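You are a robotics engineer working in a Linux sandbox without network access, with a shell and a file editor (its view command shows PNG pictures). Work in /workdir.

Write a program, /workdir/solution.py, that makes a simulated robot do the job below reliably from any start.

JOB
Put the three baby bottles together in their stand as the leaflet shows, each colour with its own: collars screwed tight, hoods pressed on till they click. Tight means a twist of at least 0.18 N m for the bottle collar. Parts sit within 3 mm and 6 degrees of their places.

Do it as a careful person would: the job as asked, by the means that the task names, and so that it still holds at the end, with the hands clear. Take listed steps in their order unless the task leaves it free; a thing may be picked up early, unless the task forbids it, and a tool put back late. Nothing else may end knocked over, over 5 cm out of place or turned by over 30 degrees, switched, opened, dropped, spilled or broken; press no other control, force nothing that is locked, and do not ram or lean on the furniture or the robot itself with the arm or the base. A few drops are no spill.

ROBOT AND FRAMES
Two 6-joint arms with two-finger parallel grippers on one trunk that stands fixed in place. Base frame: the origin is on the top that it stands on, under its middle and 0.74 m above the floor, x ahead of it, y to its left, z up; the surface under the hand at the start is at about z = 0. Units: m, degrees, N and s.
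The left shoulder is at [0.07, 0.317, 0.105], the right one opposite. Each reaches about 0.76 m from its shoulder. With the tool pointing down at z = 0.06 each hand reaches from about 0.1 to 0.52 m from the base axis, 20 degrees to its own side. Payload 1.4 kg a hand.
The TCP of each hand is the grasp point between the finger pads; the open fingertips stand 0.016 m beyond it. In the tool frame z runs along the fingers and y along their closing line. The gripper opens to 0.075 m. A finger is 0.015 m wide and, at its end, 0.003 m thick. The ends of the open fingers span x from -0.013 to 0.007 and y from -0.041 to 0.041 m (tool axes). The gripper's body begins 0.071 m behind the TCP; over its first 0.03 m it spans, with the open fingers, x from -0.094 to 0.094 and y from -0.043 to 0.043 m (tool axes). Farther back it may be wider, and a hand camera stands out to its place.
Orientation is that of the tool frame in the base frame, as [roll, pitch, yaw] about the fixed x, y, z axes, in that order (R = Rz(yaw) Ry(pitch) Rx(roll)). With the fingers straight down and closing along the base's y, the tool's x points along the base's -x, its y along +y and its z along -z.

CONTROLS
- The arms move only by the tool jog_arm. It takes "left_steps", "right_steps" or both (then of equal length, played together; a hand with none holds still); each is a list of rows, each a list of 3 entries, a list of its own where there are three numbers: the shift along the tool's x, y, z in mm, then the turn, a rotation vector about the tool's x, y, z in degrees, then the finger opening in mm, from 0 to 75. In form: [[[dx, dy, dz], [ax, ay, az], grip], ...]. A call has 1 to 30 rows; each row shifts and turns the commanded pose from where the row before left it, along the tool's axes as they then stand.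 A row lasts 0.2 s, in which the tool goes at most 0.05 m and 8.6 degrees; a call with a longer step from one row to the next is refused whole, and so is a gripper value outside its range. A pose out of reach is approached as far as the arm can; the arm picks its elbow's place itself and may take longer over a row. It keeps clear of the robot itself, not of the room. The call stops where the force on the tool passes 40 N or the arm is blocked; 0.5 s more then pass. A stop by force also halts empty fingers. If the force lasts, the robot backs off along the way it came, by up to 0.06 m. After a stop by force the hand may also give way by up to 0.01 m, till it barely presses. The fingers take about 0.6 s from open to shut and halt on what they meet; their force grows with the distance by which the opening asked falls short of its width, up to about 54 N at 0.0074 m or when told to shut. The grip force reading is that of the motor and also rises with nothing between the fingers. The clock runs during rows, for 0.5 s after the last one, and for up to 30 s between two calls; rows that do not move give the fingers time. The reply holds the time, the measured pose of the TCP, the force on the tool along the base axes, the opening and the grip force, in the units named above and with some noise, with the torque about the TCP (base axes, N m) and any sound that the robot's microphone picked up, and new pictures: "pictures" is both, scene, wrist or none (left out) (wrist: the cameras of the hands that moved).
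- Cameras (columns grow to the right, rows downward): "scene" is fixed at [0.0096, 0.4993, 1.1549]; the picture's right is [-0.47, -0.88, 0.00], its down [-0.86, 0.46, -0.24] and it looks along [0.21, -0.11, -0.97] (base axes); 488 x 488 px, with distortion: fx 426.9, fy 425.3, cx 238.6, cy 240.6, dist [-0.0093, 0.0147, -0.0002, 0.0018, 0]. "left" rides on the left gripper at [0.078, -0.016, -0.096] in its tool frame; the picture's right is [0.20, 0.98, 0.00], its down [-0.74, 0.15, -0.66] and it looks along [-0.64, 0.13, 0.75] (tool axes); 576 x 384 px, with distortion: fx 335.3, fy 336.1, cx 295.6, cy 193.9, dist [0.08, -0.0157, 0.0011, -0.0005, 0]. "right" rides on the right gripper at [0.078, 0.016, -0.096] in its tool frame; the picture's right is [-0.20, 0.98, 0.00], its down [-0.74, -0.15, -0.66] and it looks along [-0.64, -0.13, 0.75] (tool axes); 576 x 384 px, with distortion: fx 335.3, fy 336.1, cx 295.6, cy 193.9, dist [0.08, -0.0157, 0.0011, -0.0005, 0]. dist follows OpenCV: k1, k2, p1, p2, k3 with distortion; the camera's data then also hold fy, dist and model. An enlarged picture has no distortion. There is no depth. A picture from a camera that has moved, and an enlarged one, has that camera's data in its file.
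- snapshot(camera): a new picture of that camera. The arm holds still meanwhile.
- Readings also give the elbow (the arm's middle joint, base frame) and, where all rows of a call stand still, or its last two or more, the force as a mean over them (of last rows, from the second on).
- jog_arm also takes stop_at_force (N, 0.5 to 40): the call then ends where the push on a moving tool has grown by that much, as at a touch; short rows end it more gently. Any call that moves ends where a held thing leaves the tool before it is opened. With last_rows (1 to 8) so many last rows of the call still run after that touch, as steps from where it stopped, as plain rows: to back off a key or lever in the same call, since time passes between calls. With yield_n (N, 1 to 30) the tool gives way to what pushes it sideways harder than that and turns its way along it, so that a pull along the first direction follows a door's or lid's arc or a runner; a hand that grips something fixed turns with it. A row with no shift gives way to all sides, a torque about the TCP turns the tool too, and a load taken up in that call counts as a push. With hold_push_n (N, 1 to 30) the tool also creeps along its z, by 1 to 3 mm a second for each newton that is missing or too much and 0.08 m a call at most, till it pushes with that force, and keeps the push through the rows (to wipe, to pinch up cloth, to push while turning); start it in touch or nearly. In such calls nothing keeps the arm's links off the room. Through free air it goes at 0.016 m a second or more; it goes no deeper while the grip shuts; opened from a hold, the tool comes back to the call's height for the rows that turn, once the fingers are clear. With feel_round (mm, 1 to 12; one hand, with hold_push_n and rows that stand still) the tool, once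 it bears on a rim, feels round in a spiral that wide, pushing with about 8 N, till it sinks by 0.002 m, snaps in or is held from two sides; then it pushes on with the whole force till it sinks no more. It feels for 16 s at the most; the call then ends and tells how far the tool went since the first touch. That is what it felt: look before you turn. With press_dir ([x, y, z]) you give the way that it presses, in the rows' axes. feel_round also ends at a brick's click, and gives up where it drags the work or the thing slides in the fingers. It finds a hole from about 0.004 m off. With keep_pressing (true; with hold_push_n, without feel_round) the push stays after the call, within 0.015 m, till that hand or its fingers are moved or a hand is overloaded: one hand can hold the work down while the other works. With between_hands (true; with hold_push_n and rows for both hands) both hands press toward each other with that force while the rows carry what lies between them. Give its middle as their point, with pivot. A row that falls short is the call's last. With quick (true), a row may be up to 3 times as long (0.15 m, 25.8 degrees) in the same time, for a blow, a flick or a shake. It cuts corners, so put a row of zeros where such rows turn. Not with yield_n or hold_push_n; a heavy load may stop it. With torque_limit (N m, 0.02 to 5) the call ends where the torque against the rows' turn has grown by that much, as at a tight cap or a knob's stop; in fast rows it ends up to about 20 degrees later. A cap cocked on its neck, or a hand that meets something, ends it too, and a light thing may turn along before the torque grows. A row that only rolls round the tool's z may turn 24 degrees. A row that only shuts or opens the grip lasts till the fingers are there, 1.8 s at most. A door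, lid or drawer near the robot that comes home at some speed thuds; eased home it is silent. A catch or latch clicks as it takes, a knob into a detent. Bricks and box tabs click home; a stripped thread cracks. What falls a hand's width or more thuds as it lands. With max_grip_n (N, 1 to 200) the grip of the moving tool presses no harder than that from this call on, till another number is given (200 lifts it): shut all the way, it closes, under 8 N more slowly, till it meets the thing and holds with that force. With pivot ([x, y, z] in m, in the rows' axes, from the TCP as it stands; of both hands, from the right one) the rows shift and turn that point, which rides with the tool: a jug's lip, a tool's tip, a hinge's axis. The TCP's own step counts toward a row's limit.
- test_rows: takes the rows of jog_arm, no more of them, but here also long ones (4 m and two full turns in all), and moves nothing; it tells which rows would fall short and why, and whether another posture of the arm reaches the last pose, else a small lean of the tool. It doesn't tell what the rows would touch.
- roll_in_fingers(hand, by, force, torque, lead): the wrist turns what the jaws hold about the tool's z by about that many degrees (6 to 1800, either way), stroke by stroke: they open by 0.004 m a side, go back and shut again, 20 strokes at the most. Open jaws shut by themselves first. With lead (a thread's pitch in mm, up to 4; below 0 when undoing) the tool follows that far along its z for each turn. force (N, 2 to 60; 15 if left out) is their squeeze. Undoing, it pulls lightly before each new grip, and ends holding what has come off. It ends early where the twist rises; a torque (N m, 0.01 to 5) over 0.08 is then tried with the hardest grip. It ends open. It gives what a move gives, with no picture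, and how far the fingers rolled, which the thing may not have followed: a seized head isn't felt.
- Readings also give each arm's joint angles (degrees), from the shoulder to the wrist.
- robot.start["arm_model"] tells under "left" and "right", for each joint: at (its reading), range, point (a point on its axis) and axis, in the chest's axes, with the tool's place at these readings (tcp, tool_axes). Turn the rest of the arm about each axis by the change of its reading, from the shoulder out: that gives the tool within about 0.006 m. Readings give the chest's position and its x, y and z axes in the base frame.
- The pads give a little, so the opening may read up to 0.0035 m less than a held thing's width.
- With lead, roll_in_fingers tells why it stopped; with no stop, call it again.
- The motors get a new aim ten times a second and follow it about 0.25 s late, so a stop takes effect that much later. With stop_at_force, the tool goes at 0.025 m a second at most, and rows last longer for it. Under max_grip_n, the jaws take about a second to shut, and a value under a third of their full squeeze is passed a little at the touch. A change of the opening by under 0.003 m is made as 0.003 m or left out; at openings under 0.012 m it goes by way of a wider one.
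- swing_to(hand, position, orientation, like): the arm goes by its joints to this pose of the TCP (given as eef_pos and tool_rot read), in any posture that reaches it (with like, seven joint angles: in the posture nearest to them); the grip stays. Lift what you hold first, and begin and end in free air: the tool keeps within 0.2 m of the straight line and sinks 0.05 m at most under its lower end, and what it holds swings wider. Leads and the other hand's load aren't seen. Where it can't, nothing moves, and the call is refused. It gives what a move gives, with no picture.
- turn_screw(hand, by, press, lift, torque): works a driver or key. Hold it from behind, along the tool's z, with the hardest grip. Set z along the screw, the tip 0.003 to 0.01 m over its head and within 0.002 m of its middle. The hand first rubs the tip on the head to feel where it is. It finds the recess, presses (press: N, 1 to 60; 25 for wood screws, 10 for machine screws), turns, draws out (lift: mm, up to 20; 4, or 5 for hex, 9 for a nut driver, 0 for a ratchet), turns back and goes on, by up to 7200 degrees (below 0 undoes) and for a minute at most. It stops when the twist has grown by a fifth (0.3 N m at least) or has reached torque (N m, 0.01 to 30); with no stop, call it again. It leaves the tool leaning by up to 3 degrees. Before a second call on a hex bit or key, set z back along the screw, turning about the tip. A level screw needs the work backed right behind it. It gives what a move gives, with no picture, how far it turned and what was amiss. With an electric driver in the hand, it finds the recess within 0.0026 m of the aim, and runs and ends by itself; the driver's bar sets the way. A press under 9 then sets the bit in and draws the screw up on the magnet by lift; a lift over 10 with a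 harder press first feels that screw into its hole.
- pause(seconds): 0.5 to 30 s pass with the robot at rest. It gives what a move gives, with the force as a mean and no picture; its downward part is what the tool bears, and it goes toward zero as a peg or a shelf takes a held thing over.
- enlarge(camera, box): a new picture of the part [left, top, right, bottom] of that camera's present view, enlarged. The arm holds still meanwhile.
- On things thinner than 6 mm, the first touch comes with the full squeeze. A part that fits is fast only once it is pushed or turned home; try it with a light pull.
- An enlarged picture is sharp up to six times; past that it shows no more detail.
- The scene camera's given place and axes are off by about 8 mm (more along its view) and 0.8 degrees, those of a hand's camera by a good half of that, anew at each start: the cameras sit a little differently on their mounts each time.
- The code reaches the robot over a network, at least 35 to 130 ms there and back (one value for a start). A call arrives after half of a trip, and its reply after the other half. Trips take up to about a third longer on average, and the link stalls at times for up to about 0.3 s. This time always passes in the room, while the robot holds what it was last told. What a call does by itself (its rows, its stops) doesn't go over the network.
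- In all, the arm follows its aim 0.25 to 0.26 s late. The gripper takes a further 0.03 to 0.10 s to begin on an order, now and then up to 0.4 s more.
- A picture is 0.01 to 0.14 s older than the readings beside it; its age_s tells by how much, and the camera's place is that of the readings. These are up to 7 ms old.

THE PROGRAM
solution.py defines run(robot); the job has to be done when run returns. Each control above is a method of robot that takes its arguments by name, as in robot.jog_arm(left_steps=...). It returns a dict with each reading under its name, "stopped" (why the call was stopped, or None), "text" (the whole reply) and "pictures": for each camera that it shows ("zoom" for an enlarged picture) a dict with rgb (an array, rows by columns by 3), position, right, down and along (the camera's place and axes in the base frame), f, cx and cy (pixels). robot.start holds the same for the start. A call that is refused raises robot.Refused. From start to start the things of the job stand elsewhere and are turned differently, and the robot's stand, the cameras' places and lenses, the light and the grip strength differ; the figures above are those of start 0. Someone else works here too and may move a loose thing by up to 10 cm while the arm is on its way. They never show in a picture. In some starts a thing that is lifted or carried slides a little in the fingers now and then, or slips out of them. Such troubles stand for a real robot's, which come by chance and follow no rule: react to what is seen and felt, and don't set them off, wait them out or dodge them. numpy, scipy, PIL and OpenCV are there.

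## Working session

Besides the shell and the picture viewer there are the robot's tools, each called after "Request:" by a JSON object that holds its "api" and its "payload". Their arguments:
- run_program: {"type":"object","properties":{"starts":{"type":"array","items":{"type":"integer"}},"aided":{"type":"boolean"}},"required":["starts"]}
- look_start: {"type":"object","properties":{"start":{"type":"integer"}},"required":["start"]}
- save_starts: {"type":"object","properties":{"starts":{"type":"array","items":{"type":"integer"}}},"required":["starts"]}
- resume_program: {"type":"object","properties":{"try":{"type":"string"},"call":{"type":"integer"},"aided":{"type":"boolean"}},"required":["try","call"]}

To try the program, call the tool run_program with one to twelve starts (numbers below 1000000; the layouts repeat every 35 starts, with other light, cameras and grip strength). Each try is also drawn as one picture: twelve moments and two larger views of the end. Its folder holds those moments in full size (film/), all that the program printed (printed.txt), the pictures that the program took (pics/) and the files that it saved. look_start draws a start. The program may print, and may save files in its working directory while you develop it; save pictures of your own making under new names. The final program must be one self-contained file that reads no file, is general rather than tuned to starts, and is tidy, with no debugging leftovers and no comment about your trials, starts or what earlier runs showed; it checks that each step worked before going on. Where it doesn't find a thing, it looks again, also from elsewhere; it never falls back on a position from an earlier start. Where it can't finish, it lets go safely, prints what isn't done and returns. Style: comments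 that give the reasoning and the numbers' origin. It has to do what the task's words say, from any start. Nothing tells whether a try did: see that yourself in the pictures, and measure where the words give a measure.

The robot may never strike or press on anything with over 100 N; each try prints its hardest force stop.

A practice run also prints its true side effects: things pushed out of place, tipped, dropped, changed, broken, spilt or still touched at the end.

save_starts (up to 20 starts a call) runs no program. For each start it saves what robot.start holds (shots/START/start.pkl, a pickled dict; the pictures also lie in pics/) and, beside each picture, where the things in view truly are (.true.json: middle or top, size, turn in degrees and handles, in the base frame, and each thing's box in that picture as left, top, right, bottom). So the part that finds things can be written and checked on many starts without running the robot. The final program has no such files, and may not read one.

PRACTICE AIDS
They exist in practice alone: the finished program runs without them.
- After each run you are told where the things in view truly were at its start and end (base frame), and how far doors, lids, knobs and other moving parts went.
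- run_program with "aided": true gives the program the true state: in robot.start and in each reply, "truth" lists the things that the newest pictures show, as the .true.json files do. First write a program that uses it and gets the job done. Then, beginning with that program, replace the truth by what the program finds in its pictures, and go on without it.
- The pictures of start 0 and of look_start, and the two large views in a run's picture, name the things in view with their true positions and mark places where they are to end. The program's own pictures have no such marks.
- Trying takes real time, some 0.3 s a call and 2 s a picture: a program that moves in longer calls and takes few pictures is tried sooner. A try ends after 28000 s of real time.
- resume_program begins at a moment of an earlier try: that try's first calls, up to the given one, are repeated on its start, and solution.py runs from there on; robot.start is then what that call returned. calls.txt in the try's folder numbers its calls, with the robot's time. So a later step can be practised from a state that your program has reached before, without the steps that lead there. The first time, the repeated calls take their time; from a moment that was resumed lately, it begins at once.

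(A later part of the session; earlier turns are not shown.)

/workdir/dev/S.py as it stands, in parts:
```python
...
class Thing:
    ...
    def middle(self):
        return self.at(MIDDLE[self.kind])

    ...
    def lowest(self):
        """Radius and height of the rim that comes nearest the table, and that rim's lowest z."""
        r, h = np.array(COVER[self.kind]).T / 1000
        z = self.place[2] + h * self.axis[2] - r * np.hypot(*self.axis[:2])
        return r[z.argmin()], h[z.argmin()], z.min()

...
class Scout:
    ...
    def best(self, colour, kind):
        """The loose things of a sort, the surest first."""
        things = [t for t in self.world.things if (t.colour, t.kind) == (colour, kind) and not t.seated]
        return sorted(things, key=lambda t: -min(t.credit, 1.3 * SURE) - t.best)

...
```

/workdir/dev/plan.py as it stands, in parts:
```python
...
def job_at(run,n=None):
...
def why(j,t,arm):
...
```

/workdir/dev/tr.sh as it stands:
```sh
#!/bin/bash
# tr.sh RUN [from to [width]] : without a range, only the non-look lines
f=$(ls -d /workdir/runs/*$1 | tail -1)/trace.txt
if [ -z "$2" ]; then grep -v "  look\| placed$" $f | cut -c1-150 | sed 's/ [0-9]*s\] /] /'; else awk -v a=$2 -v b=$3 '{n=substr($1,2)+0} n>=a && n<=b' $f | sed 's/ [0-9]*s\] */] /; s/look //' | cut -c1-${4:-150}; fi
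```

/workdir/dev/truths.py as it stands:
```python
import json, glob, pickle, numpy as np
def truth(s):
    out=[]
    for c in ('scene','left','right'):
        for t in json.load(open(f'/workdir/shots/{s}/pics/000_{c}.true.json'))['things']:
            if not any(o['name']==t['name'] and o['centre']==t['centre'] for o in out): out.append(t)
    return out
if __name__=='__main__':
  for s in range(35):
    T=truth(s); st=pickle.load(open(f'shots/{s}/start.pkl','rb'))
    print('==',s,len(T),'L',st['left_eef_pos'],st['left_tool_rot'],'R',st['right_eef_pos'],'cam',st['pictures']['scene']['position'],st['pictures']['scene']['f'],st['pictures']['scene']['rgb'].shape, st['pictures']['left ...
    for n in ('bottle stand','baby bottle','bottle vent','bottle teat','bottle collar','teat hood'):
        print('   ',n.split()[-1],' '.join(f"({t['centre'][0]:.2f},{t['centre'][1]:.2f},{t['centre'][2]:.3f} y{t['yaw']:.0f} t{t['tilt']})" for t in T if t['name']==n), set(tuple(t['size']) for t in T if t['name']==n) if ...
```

```bash
cd /workdir && cat dev/plan.py | head -60; dev/tr.sh 040_start3 1116 1122 200; dev/tr.sh 040_start3 1184 1200 200; python3 dev/lk.py 040_start3 1188 1191 1194 1197 1200 1203 -n 3
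```

```text
"offline planning on the true layouts"
import sys; sys.path.insert(0,'/workdir/dev')
from sv import *
from truths import truth
def job_of(s):
    st=pickle.load(open(f'/workdir/shots/{s}/start.pkl','rb')); lo=S.lookouts; S.lookouts=lambda a:None; j=Job(Fake(st)); S.lookouts=lo; T=truth(s); n=Counter(); boards=[]
    for t in T:
        k=t['name'].split()[-1]; c=np.array(t['centre'])
        if k=='stand':
            for i,col in zip((-1,0,1),COLOURS):
                r=Thing('ring',col,np.r_[(c+.09*i*about(2,rad(t['yaw']))[:,0])[:2],BOARD],UP); r.seated=True; j.world.add(r,.001,.01); j.stacks[col]=[r]
            mid=c[1]
        elif k in HALF:
            ax=about(2,rad(t['yaw']-90))@about(1,rad(t['tilt']))@UP; x=Thing(k,COLOURS[n[k]%3],c-HALF[k]*ax,ax); n[k]+=1; j.world.add(x,.001,.01); x.credit=2
        elif k=='board': boards.append(c)
    j.wall,j.leaflet,j.floor=min(mid-.75,-.6),(.456 if s==13 else .566,mid-LEAFLET,mid+LEAFLET),BOARD
    j.pegs=[np.array([.33+i*.105,mid+.33]) for i in(-1,0,1)]
    c=j.table.cells; wood=~((abs(c[...,0]-.325)<.16)&(abs(abs(c[...,1]-mid)-.32)<.12))&(norm(c-[j.stacks['pink'][0].place[:2]],axis=-1)>.1)&(abs(c[...,1]-mid)<.52)&(c[...,0]>.1)
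    j.table.counts[0]=5; j.table.sums[0]=5*wood; j.pegs=[]
    return j
LEAFLET=getattr(S,'LEAFLET',.225)
if __name__=='__main__':
  for s in map(int,sys.argv[1:]) if sys.argv[1:] else range(35):
    j=job_of(s); out=[]
    for t in j.world.things:
        if t.kind in('bottle','vent') and t.axis[2]<.5:
            best=(0,)
            for arm in j.arms:
                room=j.room(arm,[t])
                for lean in range(-135,140,5):
                    sc=max(ease(arm,room,grip_on(t,lean,h),t.place[None],t.axis[None],LIFT)[0].max() for h in HANDLING[t.kind].heights)
                    best=max(best,(sc,lean))
            if best[0]<.6: out.append(f'{t.kind}{t.middle()[:2]} az{deg(np.arctan2(t.axis[1],t.axis[0])):.0f} leaf{t.middle()[1]-j.leaflet[2]+LEAFLET:.2f} {np.array(best)}')
    if out: print(s,*out)
def job_at(run,n=None):
    "the job's world as the run knew it after call n"
    from lk import looks,find
    run=find(run); T=pickle.load(open(run+'/table.pkl','rb')); f=open(run+'/log.pkl','rb'); st=pickle.load(f)[3]; st['pictures']={c:getpic(st,c) for c in st['pictures']}
    lo=S.lookouts; S.lookouts=lambda a:None; j=Job(Fake(st)); S.lookouts=lo; K=looks(run); n=n or max(K)
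    for k in sorted(K):
        if k<=n: d=K[k]; j.arms[d['side']=='right'].faults=d['faults']
    for x,h,seated,cr in d['things']:
        t=Thing(*x); t.seated,t.credit,t.holder=seated,cr,h and j.arms[h=='right']; j.world.add(t,.001,.01)
    for t in j.world.things:
        if t.kind=='ring' and t.seated: j.stacks[t.colour]=[t]+sorted([o for o in j.world.things if o.seated and o.kind!='ring' and norm((o.place-t.place)[:2])<.02],key=lambda o:PARTS.index(o.kind))
    j.leaflet,j.pegs,j.floor=T['leaflet'],T['pegs'],BOARD; j.wall=min(np.mean([s[0].place[1] for s in j.stacks.values()])-.75,-.6)
    j.table.counts[:]=5; j.table.sums[:]=5.5*np.array(T['means']); return j
def why(j,t,arm):
    room=j.room(arm,[t])
    for h in HANDLING[t.kind].heights:
      rows=[]
      for lean in range(-145,146,5):
        g=grip_on(t,lean,h); R=frame(t.axis)@about(2,AZIMUTHS)@swing(g.axis,UP); p=t.place-R@g.place
        q=[inverse(arm.foot(),p+l*upward(R),R) for l in(0,LIFT)]; lw=deg(np.minimum(*map(arm.leeway,q))); op=width_of(g)+SPARE
        for i in np.nonzero((lw>0)&(abs(R[:,2,1])<.6))[0]:
            gap=[1000*room.gap_at(arm.foot(),qq[i:i+1],hand_balls(arm.side,op,l))[0] for qq,l in zip(q,(None,g))]; dig=1000*(p[i,2]-lowest_finger(R[i],op)-t.lowest()[2])
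            rows.append((min(lw[i]/10,min(gap)/15,(dig+6)/6,(.6-abs(R[i,2,1]))/.15),lean,lw[i],*gap,dig,R[i,2,1],*deg(q[0][i])))
      for r in sorted(rows)[-3:]: print(arm.side,h,'score lean leeway gaps dig level q',np.array(r).round(1))
[1116] l  watch<pick ph*95/8 gh94/9
[1116] put pink hood lean 40 open 0.0511 q [ -4. -41. 129.  57. -21. -28.]
[1117] trouble: the left arm was stopped in row 14 (left hand): the held thing left the tool; the commanded pose is now the measured one
[1185] l  sits<accept yh88/7 gh82/5
[1185] sits True [-0.36  0.23  1.05] tilt 0.8
[1185] green hood placed
[1187] l  find yr86/5 gr18/6! pr89/6 pc87/6 yh71/10 gh89/6 gb76/9 pb79/10 yb84/10 +pink hood[0.31 0.28 0.04]
[1189] l  inspect<find yr69/6 pr81/4 pc65/3 yh74/10 gh81/8 gr75/5 ph89/10 gb36/10! pb64/9 yb53/10
[1189] trouble: no grip on the pink hood, and no way to push it
[1192] l  inspect<find yr92/5 pr98/3 pc91/4 gh95/5 gr80/4 ph89/10 pb78/8 yb73/4 gb74/10
[1192] trouble: no grip on the pink hood, and no way to push it
[1195] l  inspect<find yr74/3 pr81/3 pc73/9 yh80/8 gh76/9 ph85/10 gr71/5 yb51/5 gb39/8!
[1195] trouble: no grip on the pink hood, and no way to push it
[1198] l  inspect<find yr94/5 gr70/3 pr73/3 ph95/10 pb77/4 gb73/9
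[1198] trouble: no grip on the pink hood, and no way to push it
```

View /workdir/v/a.png

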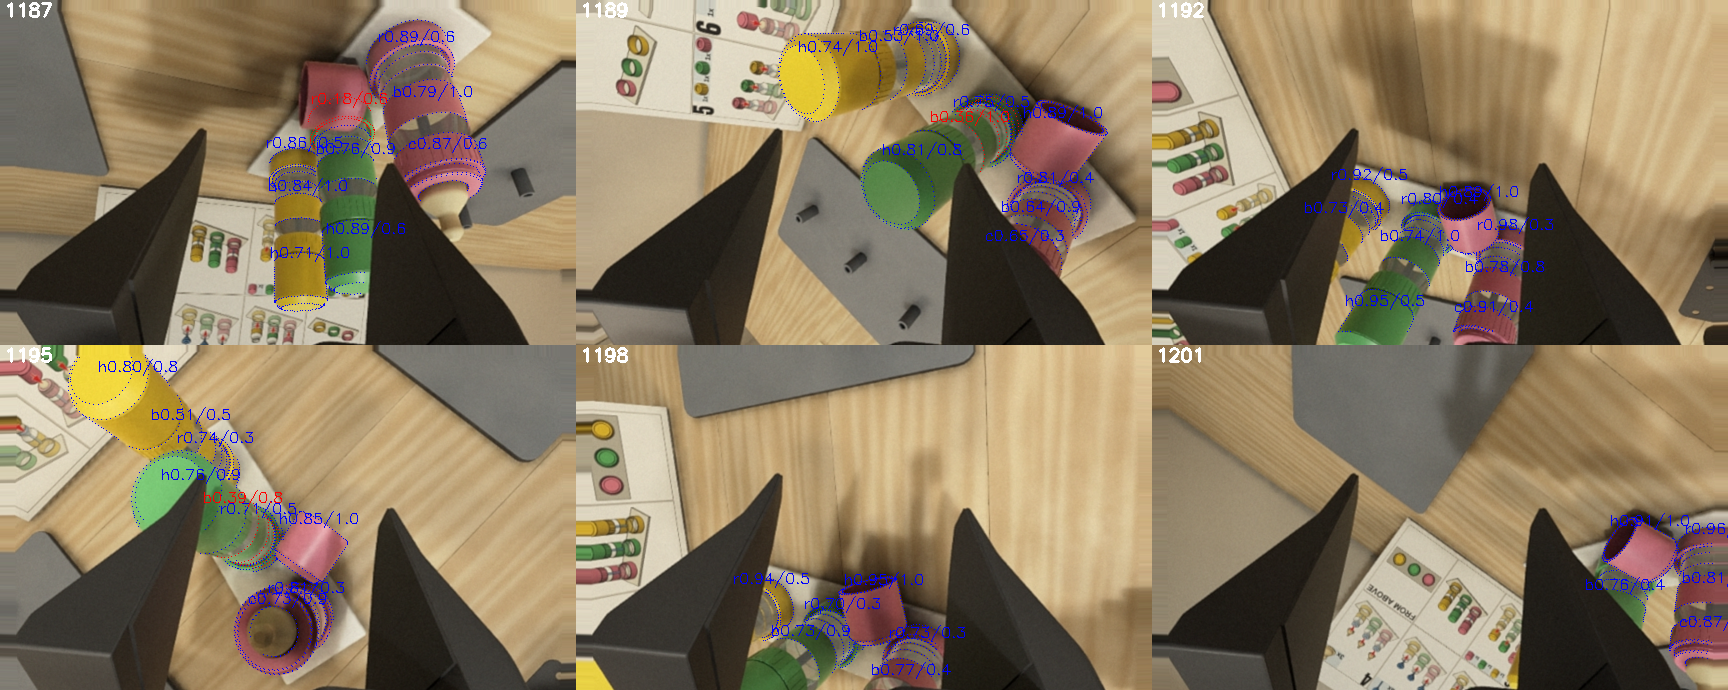

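```bash
cd /workdir && cat > /tmp/w1.py <<'E'
import sys; sys.path.insert(0,'/workdir/dev')
from plan import *
np.set_printoptions(precision=3,suppress=True,linewidth=200)
j=job_at('040_start3',1200); t=j.best('pink','hood')[0]; print(t.place,t.axis,t.middle(),t.lowest())
for a in j.arms: why(j,t,a)
j=job_at('040_start30',330)
for t in j.best('blue','vent'):
    print(t.place,t.axis,t.middle(),t.lowest())
    for a in j.arms: why(j,t,a)
E
python3 /tmp/w1.py; python3 dev/lk.py 040_start30 321 324 343 346 363 366 -n 3
```

```text
[0.313 0.259 0.035] [-0.169  0.986  0.013] [0.309 0.281 0.036] (np.float64(0.0258), np.float64(0.0), np.float64(0.009691656207536425))
left 0.028 score lean leeway gaps dig level q [  -0.4 -125.    17.6   -5.9   -5.9   10.6    0.2  -33.1   16.3  120.7   63.1  -31.7   38.4]
left 0.028 score lean leeway gaps dig level q [  -0.4 -135.    11.7   -5.6   -5.9   -2.7    0.2  -35.1   25.6  115.8   69.8  -36.5   30.6]
left 0.028 score lean leeway gaps dig level q [  -0.4 -130.    14.8   -5.8   -5.9    6.     0.2  -34.2   20.9  118.3   66.3  -34.2   34.5]
right 0.028 score lean leeway gaps dig level q [ -0.5 145.   16.6  -7.7  -4.4  15.1   0.   57.1  58.6  53.1  21.  -34.  -27.4]
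right 0.028 score lean leeway gaps dig level q [ -0.4 140.   24.3  -5.1  -5.9   8.8  -0.2  59.9  55.9  56.4  20.8 -24.2 -33.8]
right 0.028 score lean leeway gaps dig level q [ -0.4 145.   33.9  -5.1  -5.9   9.   -0.2  58.9  53.3  64.5  10.9 -27.7 -32.5]
[ 0.066  0.356 -0.001] [ 0.657 -0.705  0.267] [0.106 0.312 0.016] (np.float64(0.004), np.float64(0.001), np.float64(-0.0045036349254538215))
left 0.075 score lean leeway gaps dig level q [ -1.2  55.    7.2 -18.6 -13.7   1.3  -0.5 -14.1  -2.7 144.9  70.1   8.4  48.6]
left 0.075 score lean leeway gaps dig level q [ -1.2  40.    6.5 -18.5 -14.9   1.4  -0.5 -24.8  10.  141.2  70.8   4.3  41.1]
left 0.075 score lean leeway gaps dig level q [ -1.2  35.    6.1 -18.3 -15.2  -2.9  -0.5 -27.8  14.5 139.9  71.3   3.1  39.2]
left 0.036 score lean leeway gaps dig level q [ -2.3 -85.    8.8 -34.4 -22.9  -2.3   0.5  72.2  -9.4 151.6  68.4  -6.6 -57.1]
left 0.036 score lean leeway gaps dig level q [ -2.3  40.    9.9 -34.4 -25.6  -2.3  -0.5 -19.4   6.  149.9  66.3   0.7  45.1]
left 0.036 score lean leeway gaps dig level q [ -2.3  45.    9.6 -34.3 -26.2  -2.3  -0.5 -15.2   1.2 150.8  66.8   1.6  48.3]
right 0.075 score lean leeway gaps dig level q [ -1.7 -20.   50.5 -19.  -25.7   3.6  -0.3  78.6  46.9  77.2  10.3 -36.7 -53.8]
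right 0.075 score lean leeway gaps dig level q [ -1.7 -20.   39.6 -19.2 -24.9   7.8  -0.2  77.7  50.6  68.6  19.1 -39.6 -47.4]
right 0.075 score lean leeway gaps dig level q [ -1.4 -10.    1.5 -21.6 -15.2   0.3   0.5  72.5  61.7  54.7  21.3 -56.5 -10.6]
right 0.036 score lean leeway gaps dig level q [ -2.8 -15.    3.7 -42.2 -40.1   0.    0.2  78.   64.4  47.4  25.9 -47.1 -27.7]
right 0.036 score lean leeway gaps dig level q [ -2.8 -15.   37.7 -38.3 -41.4   0.   -0.2  79.9  55.6  65.4  11.3 -41.5 -42.3]
right 0.036 score lean leeway gaps dig level q [ -2.6 -10.    4.9 -39.  -30.3  -1.7   0.3  76.5  64.6  51.3  17.2 -52.  -15. ]
```

View /workdir/v/a.png

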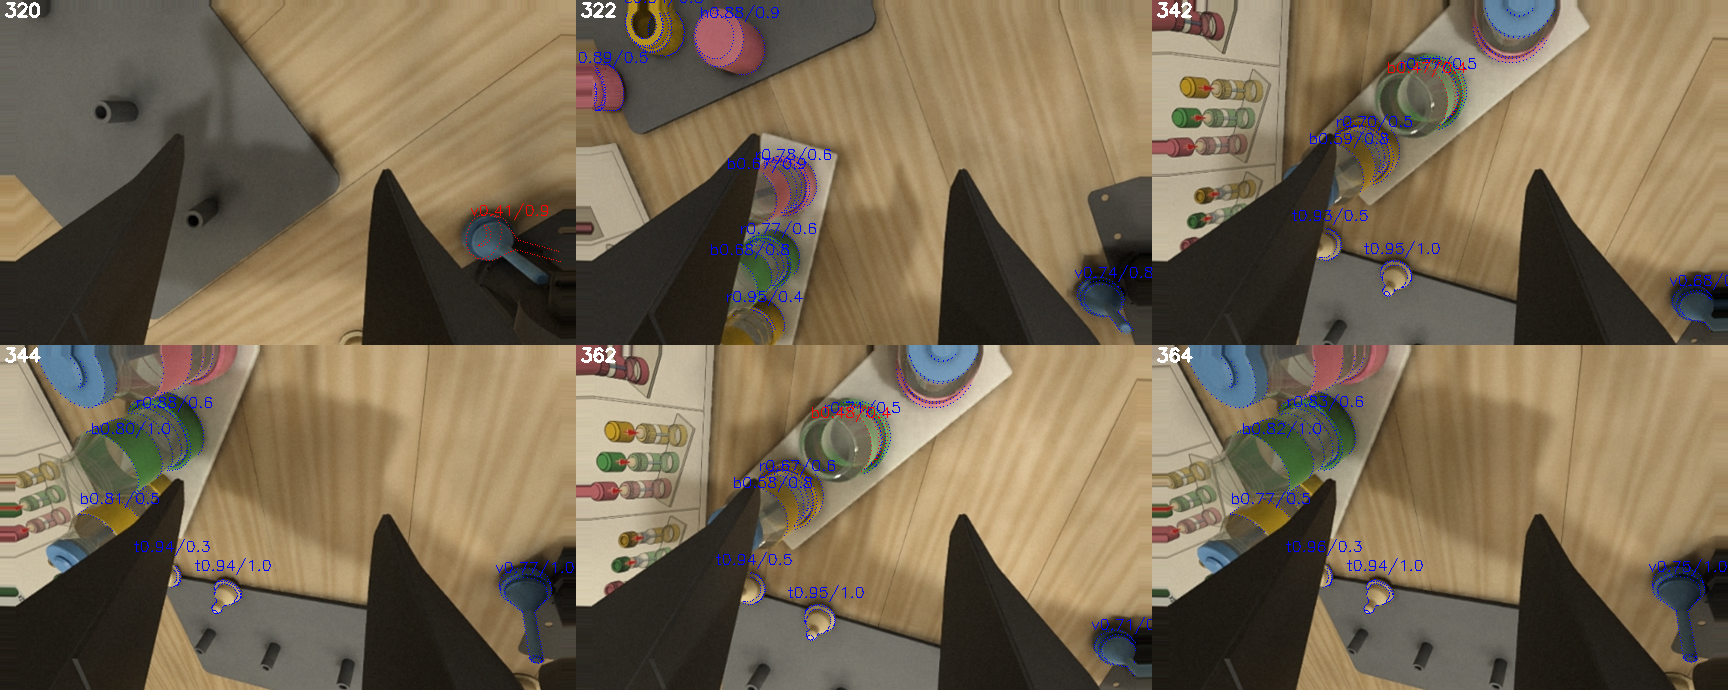

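```bash
cd /workdir && f(){ dev/tr.sh 040_start$1 | grep -v "turn F\|press F\|stroke\|sits True\|let_go\|back_out\| tight\|clicked" | awk -v a=$2 -v b=$3 '{n=substr($1,2)+0} n>=a && n<=b' | cut -c1-135; }; echo == 2; f 2 368 700 | head -42; echo == 28; f 28 354 800 | head -44; echo == 3; f 3 270 560
```

```text
== 2
[368] DROP beige teat [0.17 0.14 0.05]
[368] trouble: dropped teat on purpose
[372] grip beige teat [0.46 0.42 0.02] axis [ 0.02 -0.    1.  ] left lean 25 h 31 q [ 17.  18. 103.  35.   4.  11.] 0.2s
[381] put beige teat lean 25 open 0.0103 q [-26.   6.  91.  58.   2.   3.]
[398] nudge beige teat [ 0.16  0.16 -0.  ] axis [-0.81  0.24 -0.53] left from [0.14 0.18 0.03] to [0.16 0.14 0.03] z [ 0.16  0.03 -0.99
[411] grip beige teat [0.19 0.15 0.01] axis [ 0.02 -0.01  1.  ] left lean 15 h 31 q [-52. -15. 136.  59.  16.  86.] 0.3s
[421] put beige teat lean 13 open 0.01 q [ 1. -2. 98. 71. -0. -4.]
[435] grip green collar [ 0.19 -0.04  0.03] axis [0.01 0.01 1.  ] left lean 25 h 14 q [-71.   9. 119.  28.  -0.  -3.] 0.5s
[444] put green collar lean 26 open 0.051 q [-15.  -6. 111.  49.  -2.  -3.]
[458] grip pink collar [ 0.46 -0.04  0.02] axis [0.01 0.01 1.  ] left lean 25 h 14 q [-40.  45.  65.  46.  10.  20.] 0.3s
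[467] put pink collar lean 26 open 0.051 q [  1. -15. 118.  50.   0.  -0.]
[472] DROP pink collar [0.07 0.14 0.05]
[472] trouble: dropped collar on purpose
[479] grip yellow collar [ 0.31 -0.23  0.02] axis [ 0.02 -0.2   0.98] right lean 40 h 14 q [ 25.   3. 126.  54.  28. 102.] 0.3s
[488] put yellow collar lean 42 open 0.0508 q [52. 35. 67. 36.  1.  1.]
[508] grip pink collar [0.05 0.16 0.02] axis [ 0.02 -0.    1.  ] left lean 5 h 14 q [-92. -23. 145.  54.  -2. -38.] 7.1s
[512] trouble: the left arm was stopped in row 2 (left hand): the force on the tool passed its limit at 48 N (the readings are from aft
[516] grip pink collar [0.05 0.16 0.02] axis [0.02 0.   1.  ] left lean -15 h 14 q [-79.  -4. 137.  60.  10. -32.] 6.5s
[521] trouble: the left arm was stopped in row 2 (left hand): the force on the tool passed its limit at 49 N (the readings are from aft
[525] grip pink collar [0.05 0.16 0.02] axis [0.03 0.   1.  ] left lean 10 h 13 q [-96. -28. 147.  52.  -4. -33.] 7.6s
[532] trouble: the left arm was out of reach
[536] grip pink collar [0.05 0.16 0.02] axis [0.02 0.01 1.  ] left lean -35 h 14 q [-73.  16. 128.  69.  16. -22.] 4.7s
[539] trouble: the left arm was out of reach
[544] grip pink collar [0.05 0.16 0.02] axis [0.02 0.01 1.  ] right lean 45 h 14 q [ 82.  25. 106.  17. -35. -41.] 3.3s
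[549] trouble: the right arm was out of reach
[555] grip pink collar [0.05 0.16 0.02] axis [0.02 0.   1.  ] left lean -15 h 14 q [-81.  -3. 136.  60.   9. -29.] 3.6s
[560] trouble: the left arm was stopped in row 2 (left hand): the arm was blocked (hand on the robot's body); the commanded pose is now
[564] grip pink collar [0.05 0.16 0.02] axis [0.02 0.   1.  ] left lean -15 h 14 q [-80.  -4. 136.  60.   9. -30.] 2.5s
[569] trouble: the left arm was stopped in row 2 (left hand): the arm was blocked (hand on the robot's body); the commanded pose is now
[573] grip pink collar [0.05 0.16 0.02] axis [0.02 0.   1.  ] left lean -15 h 14 q [-81.  -4. 136.  60.   9. -30.] 1.7s
[578] trouble: the left arm was stopped in row 2 (left hand): the arm was blocked (hand on the robot's body); the commanded pose is now
[582] grip pink collar [0.05 0.16 0.02] axis [0.02 0.01 1.  ] left lean -15 h 14 q [-80.  -4. 137.  60.   9. -31.] 1.8s
[587] trouble: the left arm was stopped in row 1 (left hand): the arm was blocked (hand on the robot's body); the commanded pose is now
[591] nudge pink collar [0.05 0.16 0.02] axis [0.02 0.01 1.  ] left from [0.09 0.18 0.03] to [0.03 0.16 0.03] z [-0.01 -0.06 -1.  ] 0.5
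[607] grip pink collar [0.   0.15 0.02] axis [ 0.03 -0.    1.  ] left lean 20 h 14 q [-118.  -31.  149.   46.  -12.  -41.] 0.3s
[617] put pink collar lean 20 open 0.051 q [  0.  -9. 112.  57.  -3.  -6.]
== 28
[354] DROP beige teat [ 0.13 -0.15  0.05]
[354] trouble: dropped teat on purpose
[359] grip beige teat [0.45 0.53 0.01] axis [ 0.03 -0.01  1.  ] left lean 25 h 31 q [32. 24. 95. 37.  0.  4.] 0.1s
[368] put beige teat lean 24 open 0.0102 q [-48. -37. 119.  75.  -7. -18.]
[385] nudge beige teat [ 0.12 -0.12  0.02] axis [-0.49  0.77 -0.41] right from [ 0.09 -0.13  0.03] to [ 0.14 -0.11  0.03] z [ 0.04  0.0
[397] grip beige teat [ 0.16 -0.1   0.02] axis [-0.85  0.4  -0.35] left lean -120 h 31 q [-75.  44.  69.  73.   7. -49.] 0.6s
[408] trouble: the grip on the beige teat failed at 25 mm
[414] grip beige teat [ 0.16 -0.1   0.02] axis [-0.84  0.4  -0.35] right lean -125 h 31 q [ 47.  -1. 134.  51. -14.  72.] 0.7s
[424] trouble: the grip on the beige teat failed at 26 mm
[429] grip beige teat [ 0.16 -0.1   0.02] axis [-0.84  0.41 -0.35] left lean -120 h 31 q [-75.  44.  70.  73.   7. -49.] 0.7s
[440] trouble: the grip on the beige teat failed at 25 mm
[447] grip beige teat [ 0.16 -0.1   0.02] axis [-0.84  0.41 -0.36] left lean -120 h 31 q [-75.  43.  70.  73.   7. -49.] 0.6s
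[459] trouble: the grip on the beige teat failed at 25 mm
[465] grip beige teat [ 0.16 -0.1   0.02] axis [-0.8   0.47 -0.36] right lean -120 h 31 q [ 50.  -3. 135.  50.  -9.  80.] 0.7s
[473] trouble: the right arm was stopped in row 2 (right hand): the held thing left the tool; the commanded pose is now the measured on
[478] grip beige teat [ 0.17 -0.1   0.02] axis [-0.91  0.25 -0.34] left lean -105 h 31 q [-78.  34.  84.  60.  -5. -62.] 0.7s
[489] set_down beige teat
[498] grip beige teat [0.33 0.33 0.01] axis [-0.02  0.93 -0.36] left lean 95 h 31 q [ 28.  10. 124.  54.  14. -62.] 1.5s
[506] trouble: the left arm was stopped in row 4 (left hand): the held thing left the tool; the commanded pose is now the measured one
[512] grip beige teat [0.33 0.35 0.01] axis [ 0.14  0.92 -0.36] left lean 85 h 31 q [ 33.  23. 111.  63.  19. -45.] 1.4s
[521] set_down beige teat
[530] grip beige teat [0.35 0.42 0.01] axis [ 0.   -0.03  1.  ] left lean 20 h 31 q [ 24.  -2. 127.  35.   1.   9.] 0.2s
[540] put beige teat lean 20 open 0.0077 q [-18.  -4.  99.  65.   0.  -2.]
[554] grip green collar [ 0.14 -0.17  0.02] axis [ 0. -0.  1.] left lean 30 h 14 q [-79.  34.  83.  40.  20.  40.] 0.4s
[566] put green collar lean 30 open 0.0512 q [-26. -31. 127.  54.   2.   4.]
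[586] grip pink collar [0.29 0.08 0.02] axis [-0.01  0.21  0.98] left lean 10 h 13 q [-41.   3. 125.  34.   6. -16.] 0.4s
[595] put pink collar lean 11 open 0.0508 q [-18.   5.  97.  68.   0.   3.]
[600] DROP pink collar [0.11 0.14 0.05]
[600] trouble: dropped collar on purpose
[606] grip yellow collar [ 0.28 -0.03  0.02] axis [ 0. -0.  1.] left lean 25 h 14 q [-60.  15. 111.  29.   2.   4.] 0.4s
[615] put yellow collar lean 26 open 0.0512 q [-53. -40. 129.  69. -14. -29.]
[634] nudge pink collar [0.07 0.07 0.02] axis [-0.02 -0.01 -1.  ] left from [0.04 0.11 0.03] to [0.09 0.06 0.03] z [-0.21 -0.41 -0.89] 
[648] trouble: no grip on the pink collar, and no way to push it
[652] trouble: no grip on the pink collar, and no way to push it
[655] trouble: no grip on the pink collar, and no way to push it
[658] trouble: no grip on the pink collar, and no way to push it
[661] trouble: no grip on the pink collar, and no way to push it
[664] trouble: no grip on the pink collar, and no way to push it
[667] nudge pink collar [0.07 0.03 0.01] axis [-0.02 -0.   -1.  ] left from [ 0.09 -0.01  0.02] to [0.08 0.05 0.02] z [-0.6  -0.06 -0.8
[679] trouble: no grip on the pink collar, and no way to push it
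[682] nudge pink collar [0.05 0.07 0.01] axis [-0.03 -0.   -1.  ] left from [0.08 0.04 0.03] to [0.04 0.09 0.03] z [-0.07 -0.43 -0.9 ] 
[694] nudge pink collar [0.01 0.09 0.02] axis [ 0. -0. -1.] left from [-0.06  0.09  0.03] to [0.03 0.11 0.03] z [ 0.17 -0.56 -0.81] 0.5
[706] grip pink collar [0.06 0.1  0.02] axis [ 0.   -0.01 -1.  ] left lean 140 h 5 q [-68.  24. 117.  71.  26. -34.] 1.4s
[709] trouble: the left arm was out of reach
== 3
[290] sits False [-5.52  3.65  0.12] tilt 10.5
[290] trouble: the blue vent does not sit in its place
[351] trouble: no blue vent found
[412] trouble: no blue vent found
[473] trouble: no blue vent found
[498] grip blue vent [0.29 0.42 0.02] axis [-0.25  0.96  0.1 ] left lean 55 h 75 q [ 52.  25. 109.  71.  18. -52.] 0.2s
[507] put blue vent lean 50 open 0.0352 q [-21. -37. 136.  59. -46. -60.]
[525] grip beige teat [0.47 0.51 0.02] axis [ 0.01 -0.    1.  ] left lean 25 h 31 q [28. 25. 93. 37. -0.  0.] 0.2s
[536] put beige teat lean 25 open 0.0104 q [  3. -11. 107.  60.  -0.  -3.]
[552] grip beige teat [0.33 0.72 0.02] axis [0.03 0.36 0.93] left lean 35 h 31 q [ 60.  49.  53.  63.  -1. -17.] 0.1s
```

```bash
cd /workdir; cmp solution.py old/solution_run038.py && echo same; wc -l src/*.py solution.py; diff -r src old/src_run038; ls
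```

```text
same
    84 src/00_head.py
    67 src/10_kin.py
    84 src/15_parts.py
    59 src/17_hand.py
    27 src/18_faults.py
   395 src/20_sight.py
   277 src/30_world.py
   118 src/40_plan.py
   175 src/45_arm.py
   101 src/47_hold.py
   159 src/50_job.py
   621 src/60_job.py
  2157 solution.py
  4324 total
diff -r src/45_arm.py old/src_run038/45_arm.py
24d23
<         self.barred = []                            # postures beyond which the robot's guard would not let it go
diff -r src/47_hold.py old/src_run038/47_hold.py
87,88d86
<     for q in arm.barred:
<         score = np.where((norm(postures - q, axis=-1) < .3).any(0), 0, score)
diff -r src/50_job.py old/src_run038/50_job.py
23,24c23
<         for base in BASE.values():                  # each arm's post, and its foot plate with the guard's margin
<             rods += [(base, base + .1 * UP, LINK), (base - [0, .1, 0], base + [0, .1, 0], .05)]
---
>         rods += [(base, base + .1 * UP, LINK) for base in BASE.values()]
diff -r src/60_job.py old/src_run038/60_job.py
9c9
< ATTEMPTS = 24                                       # for each part in one round; a change of grip counts as one
---
> ATTEMPTS = 8                                        # for each part in one round; a change of grip counts as one
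507,509d506
<         # The guard would refuse the same grip again. Seats can't be moved, so the way to them is not barred.
<         if arm.halt == "out of reach" and not arm.load:
<             arm.barred.append(arm.posture())
563,564c560
<         """Do each of the leaflet's steps for all three bottles before the next. Only a part that
<         has used up its attempts is passed over."""
---
>         """Do each of the leaflet's steps for all three bottles before the next."""
566,567d561
<         for arm in self.arms:
<             arm.barred.clear()
615c609
<         for _ in range(2):                          # what was in the way in one round may be gone in the next
---
>         for _ in range(3):                          # what was in the way in one round may be gone in the next
dev
old
pics
runs
shots
solution.py
src
start0
v
```

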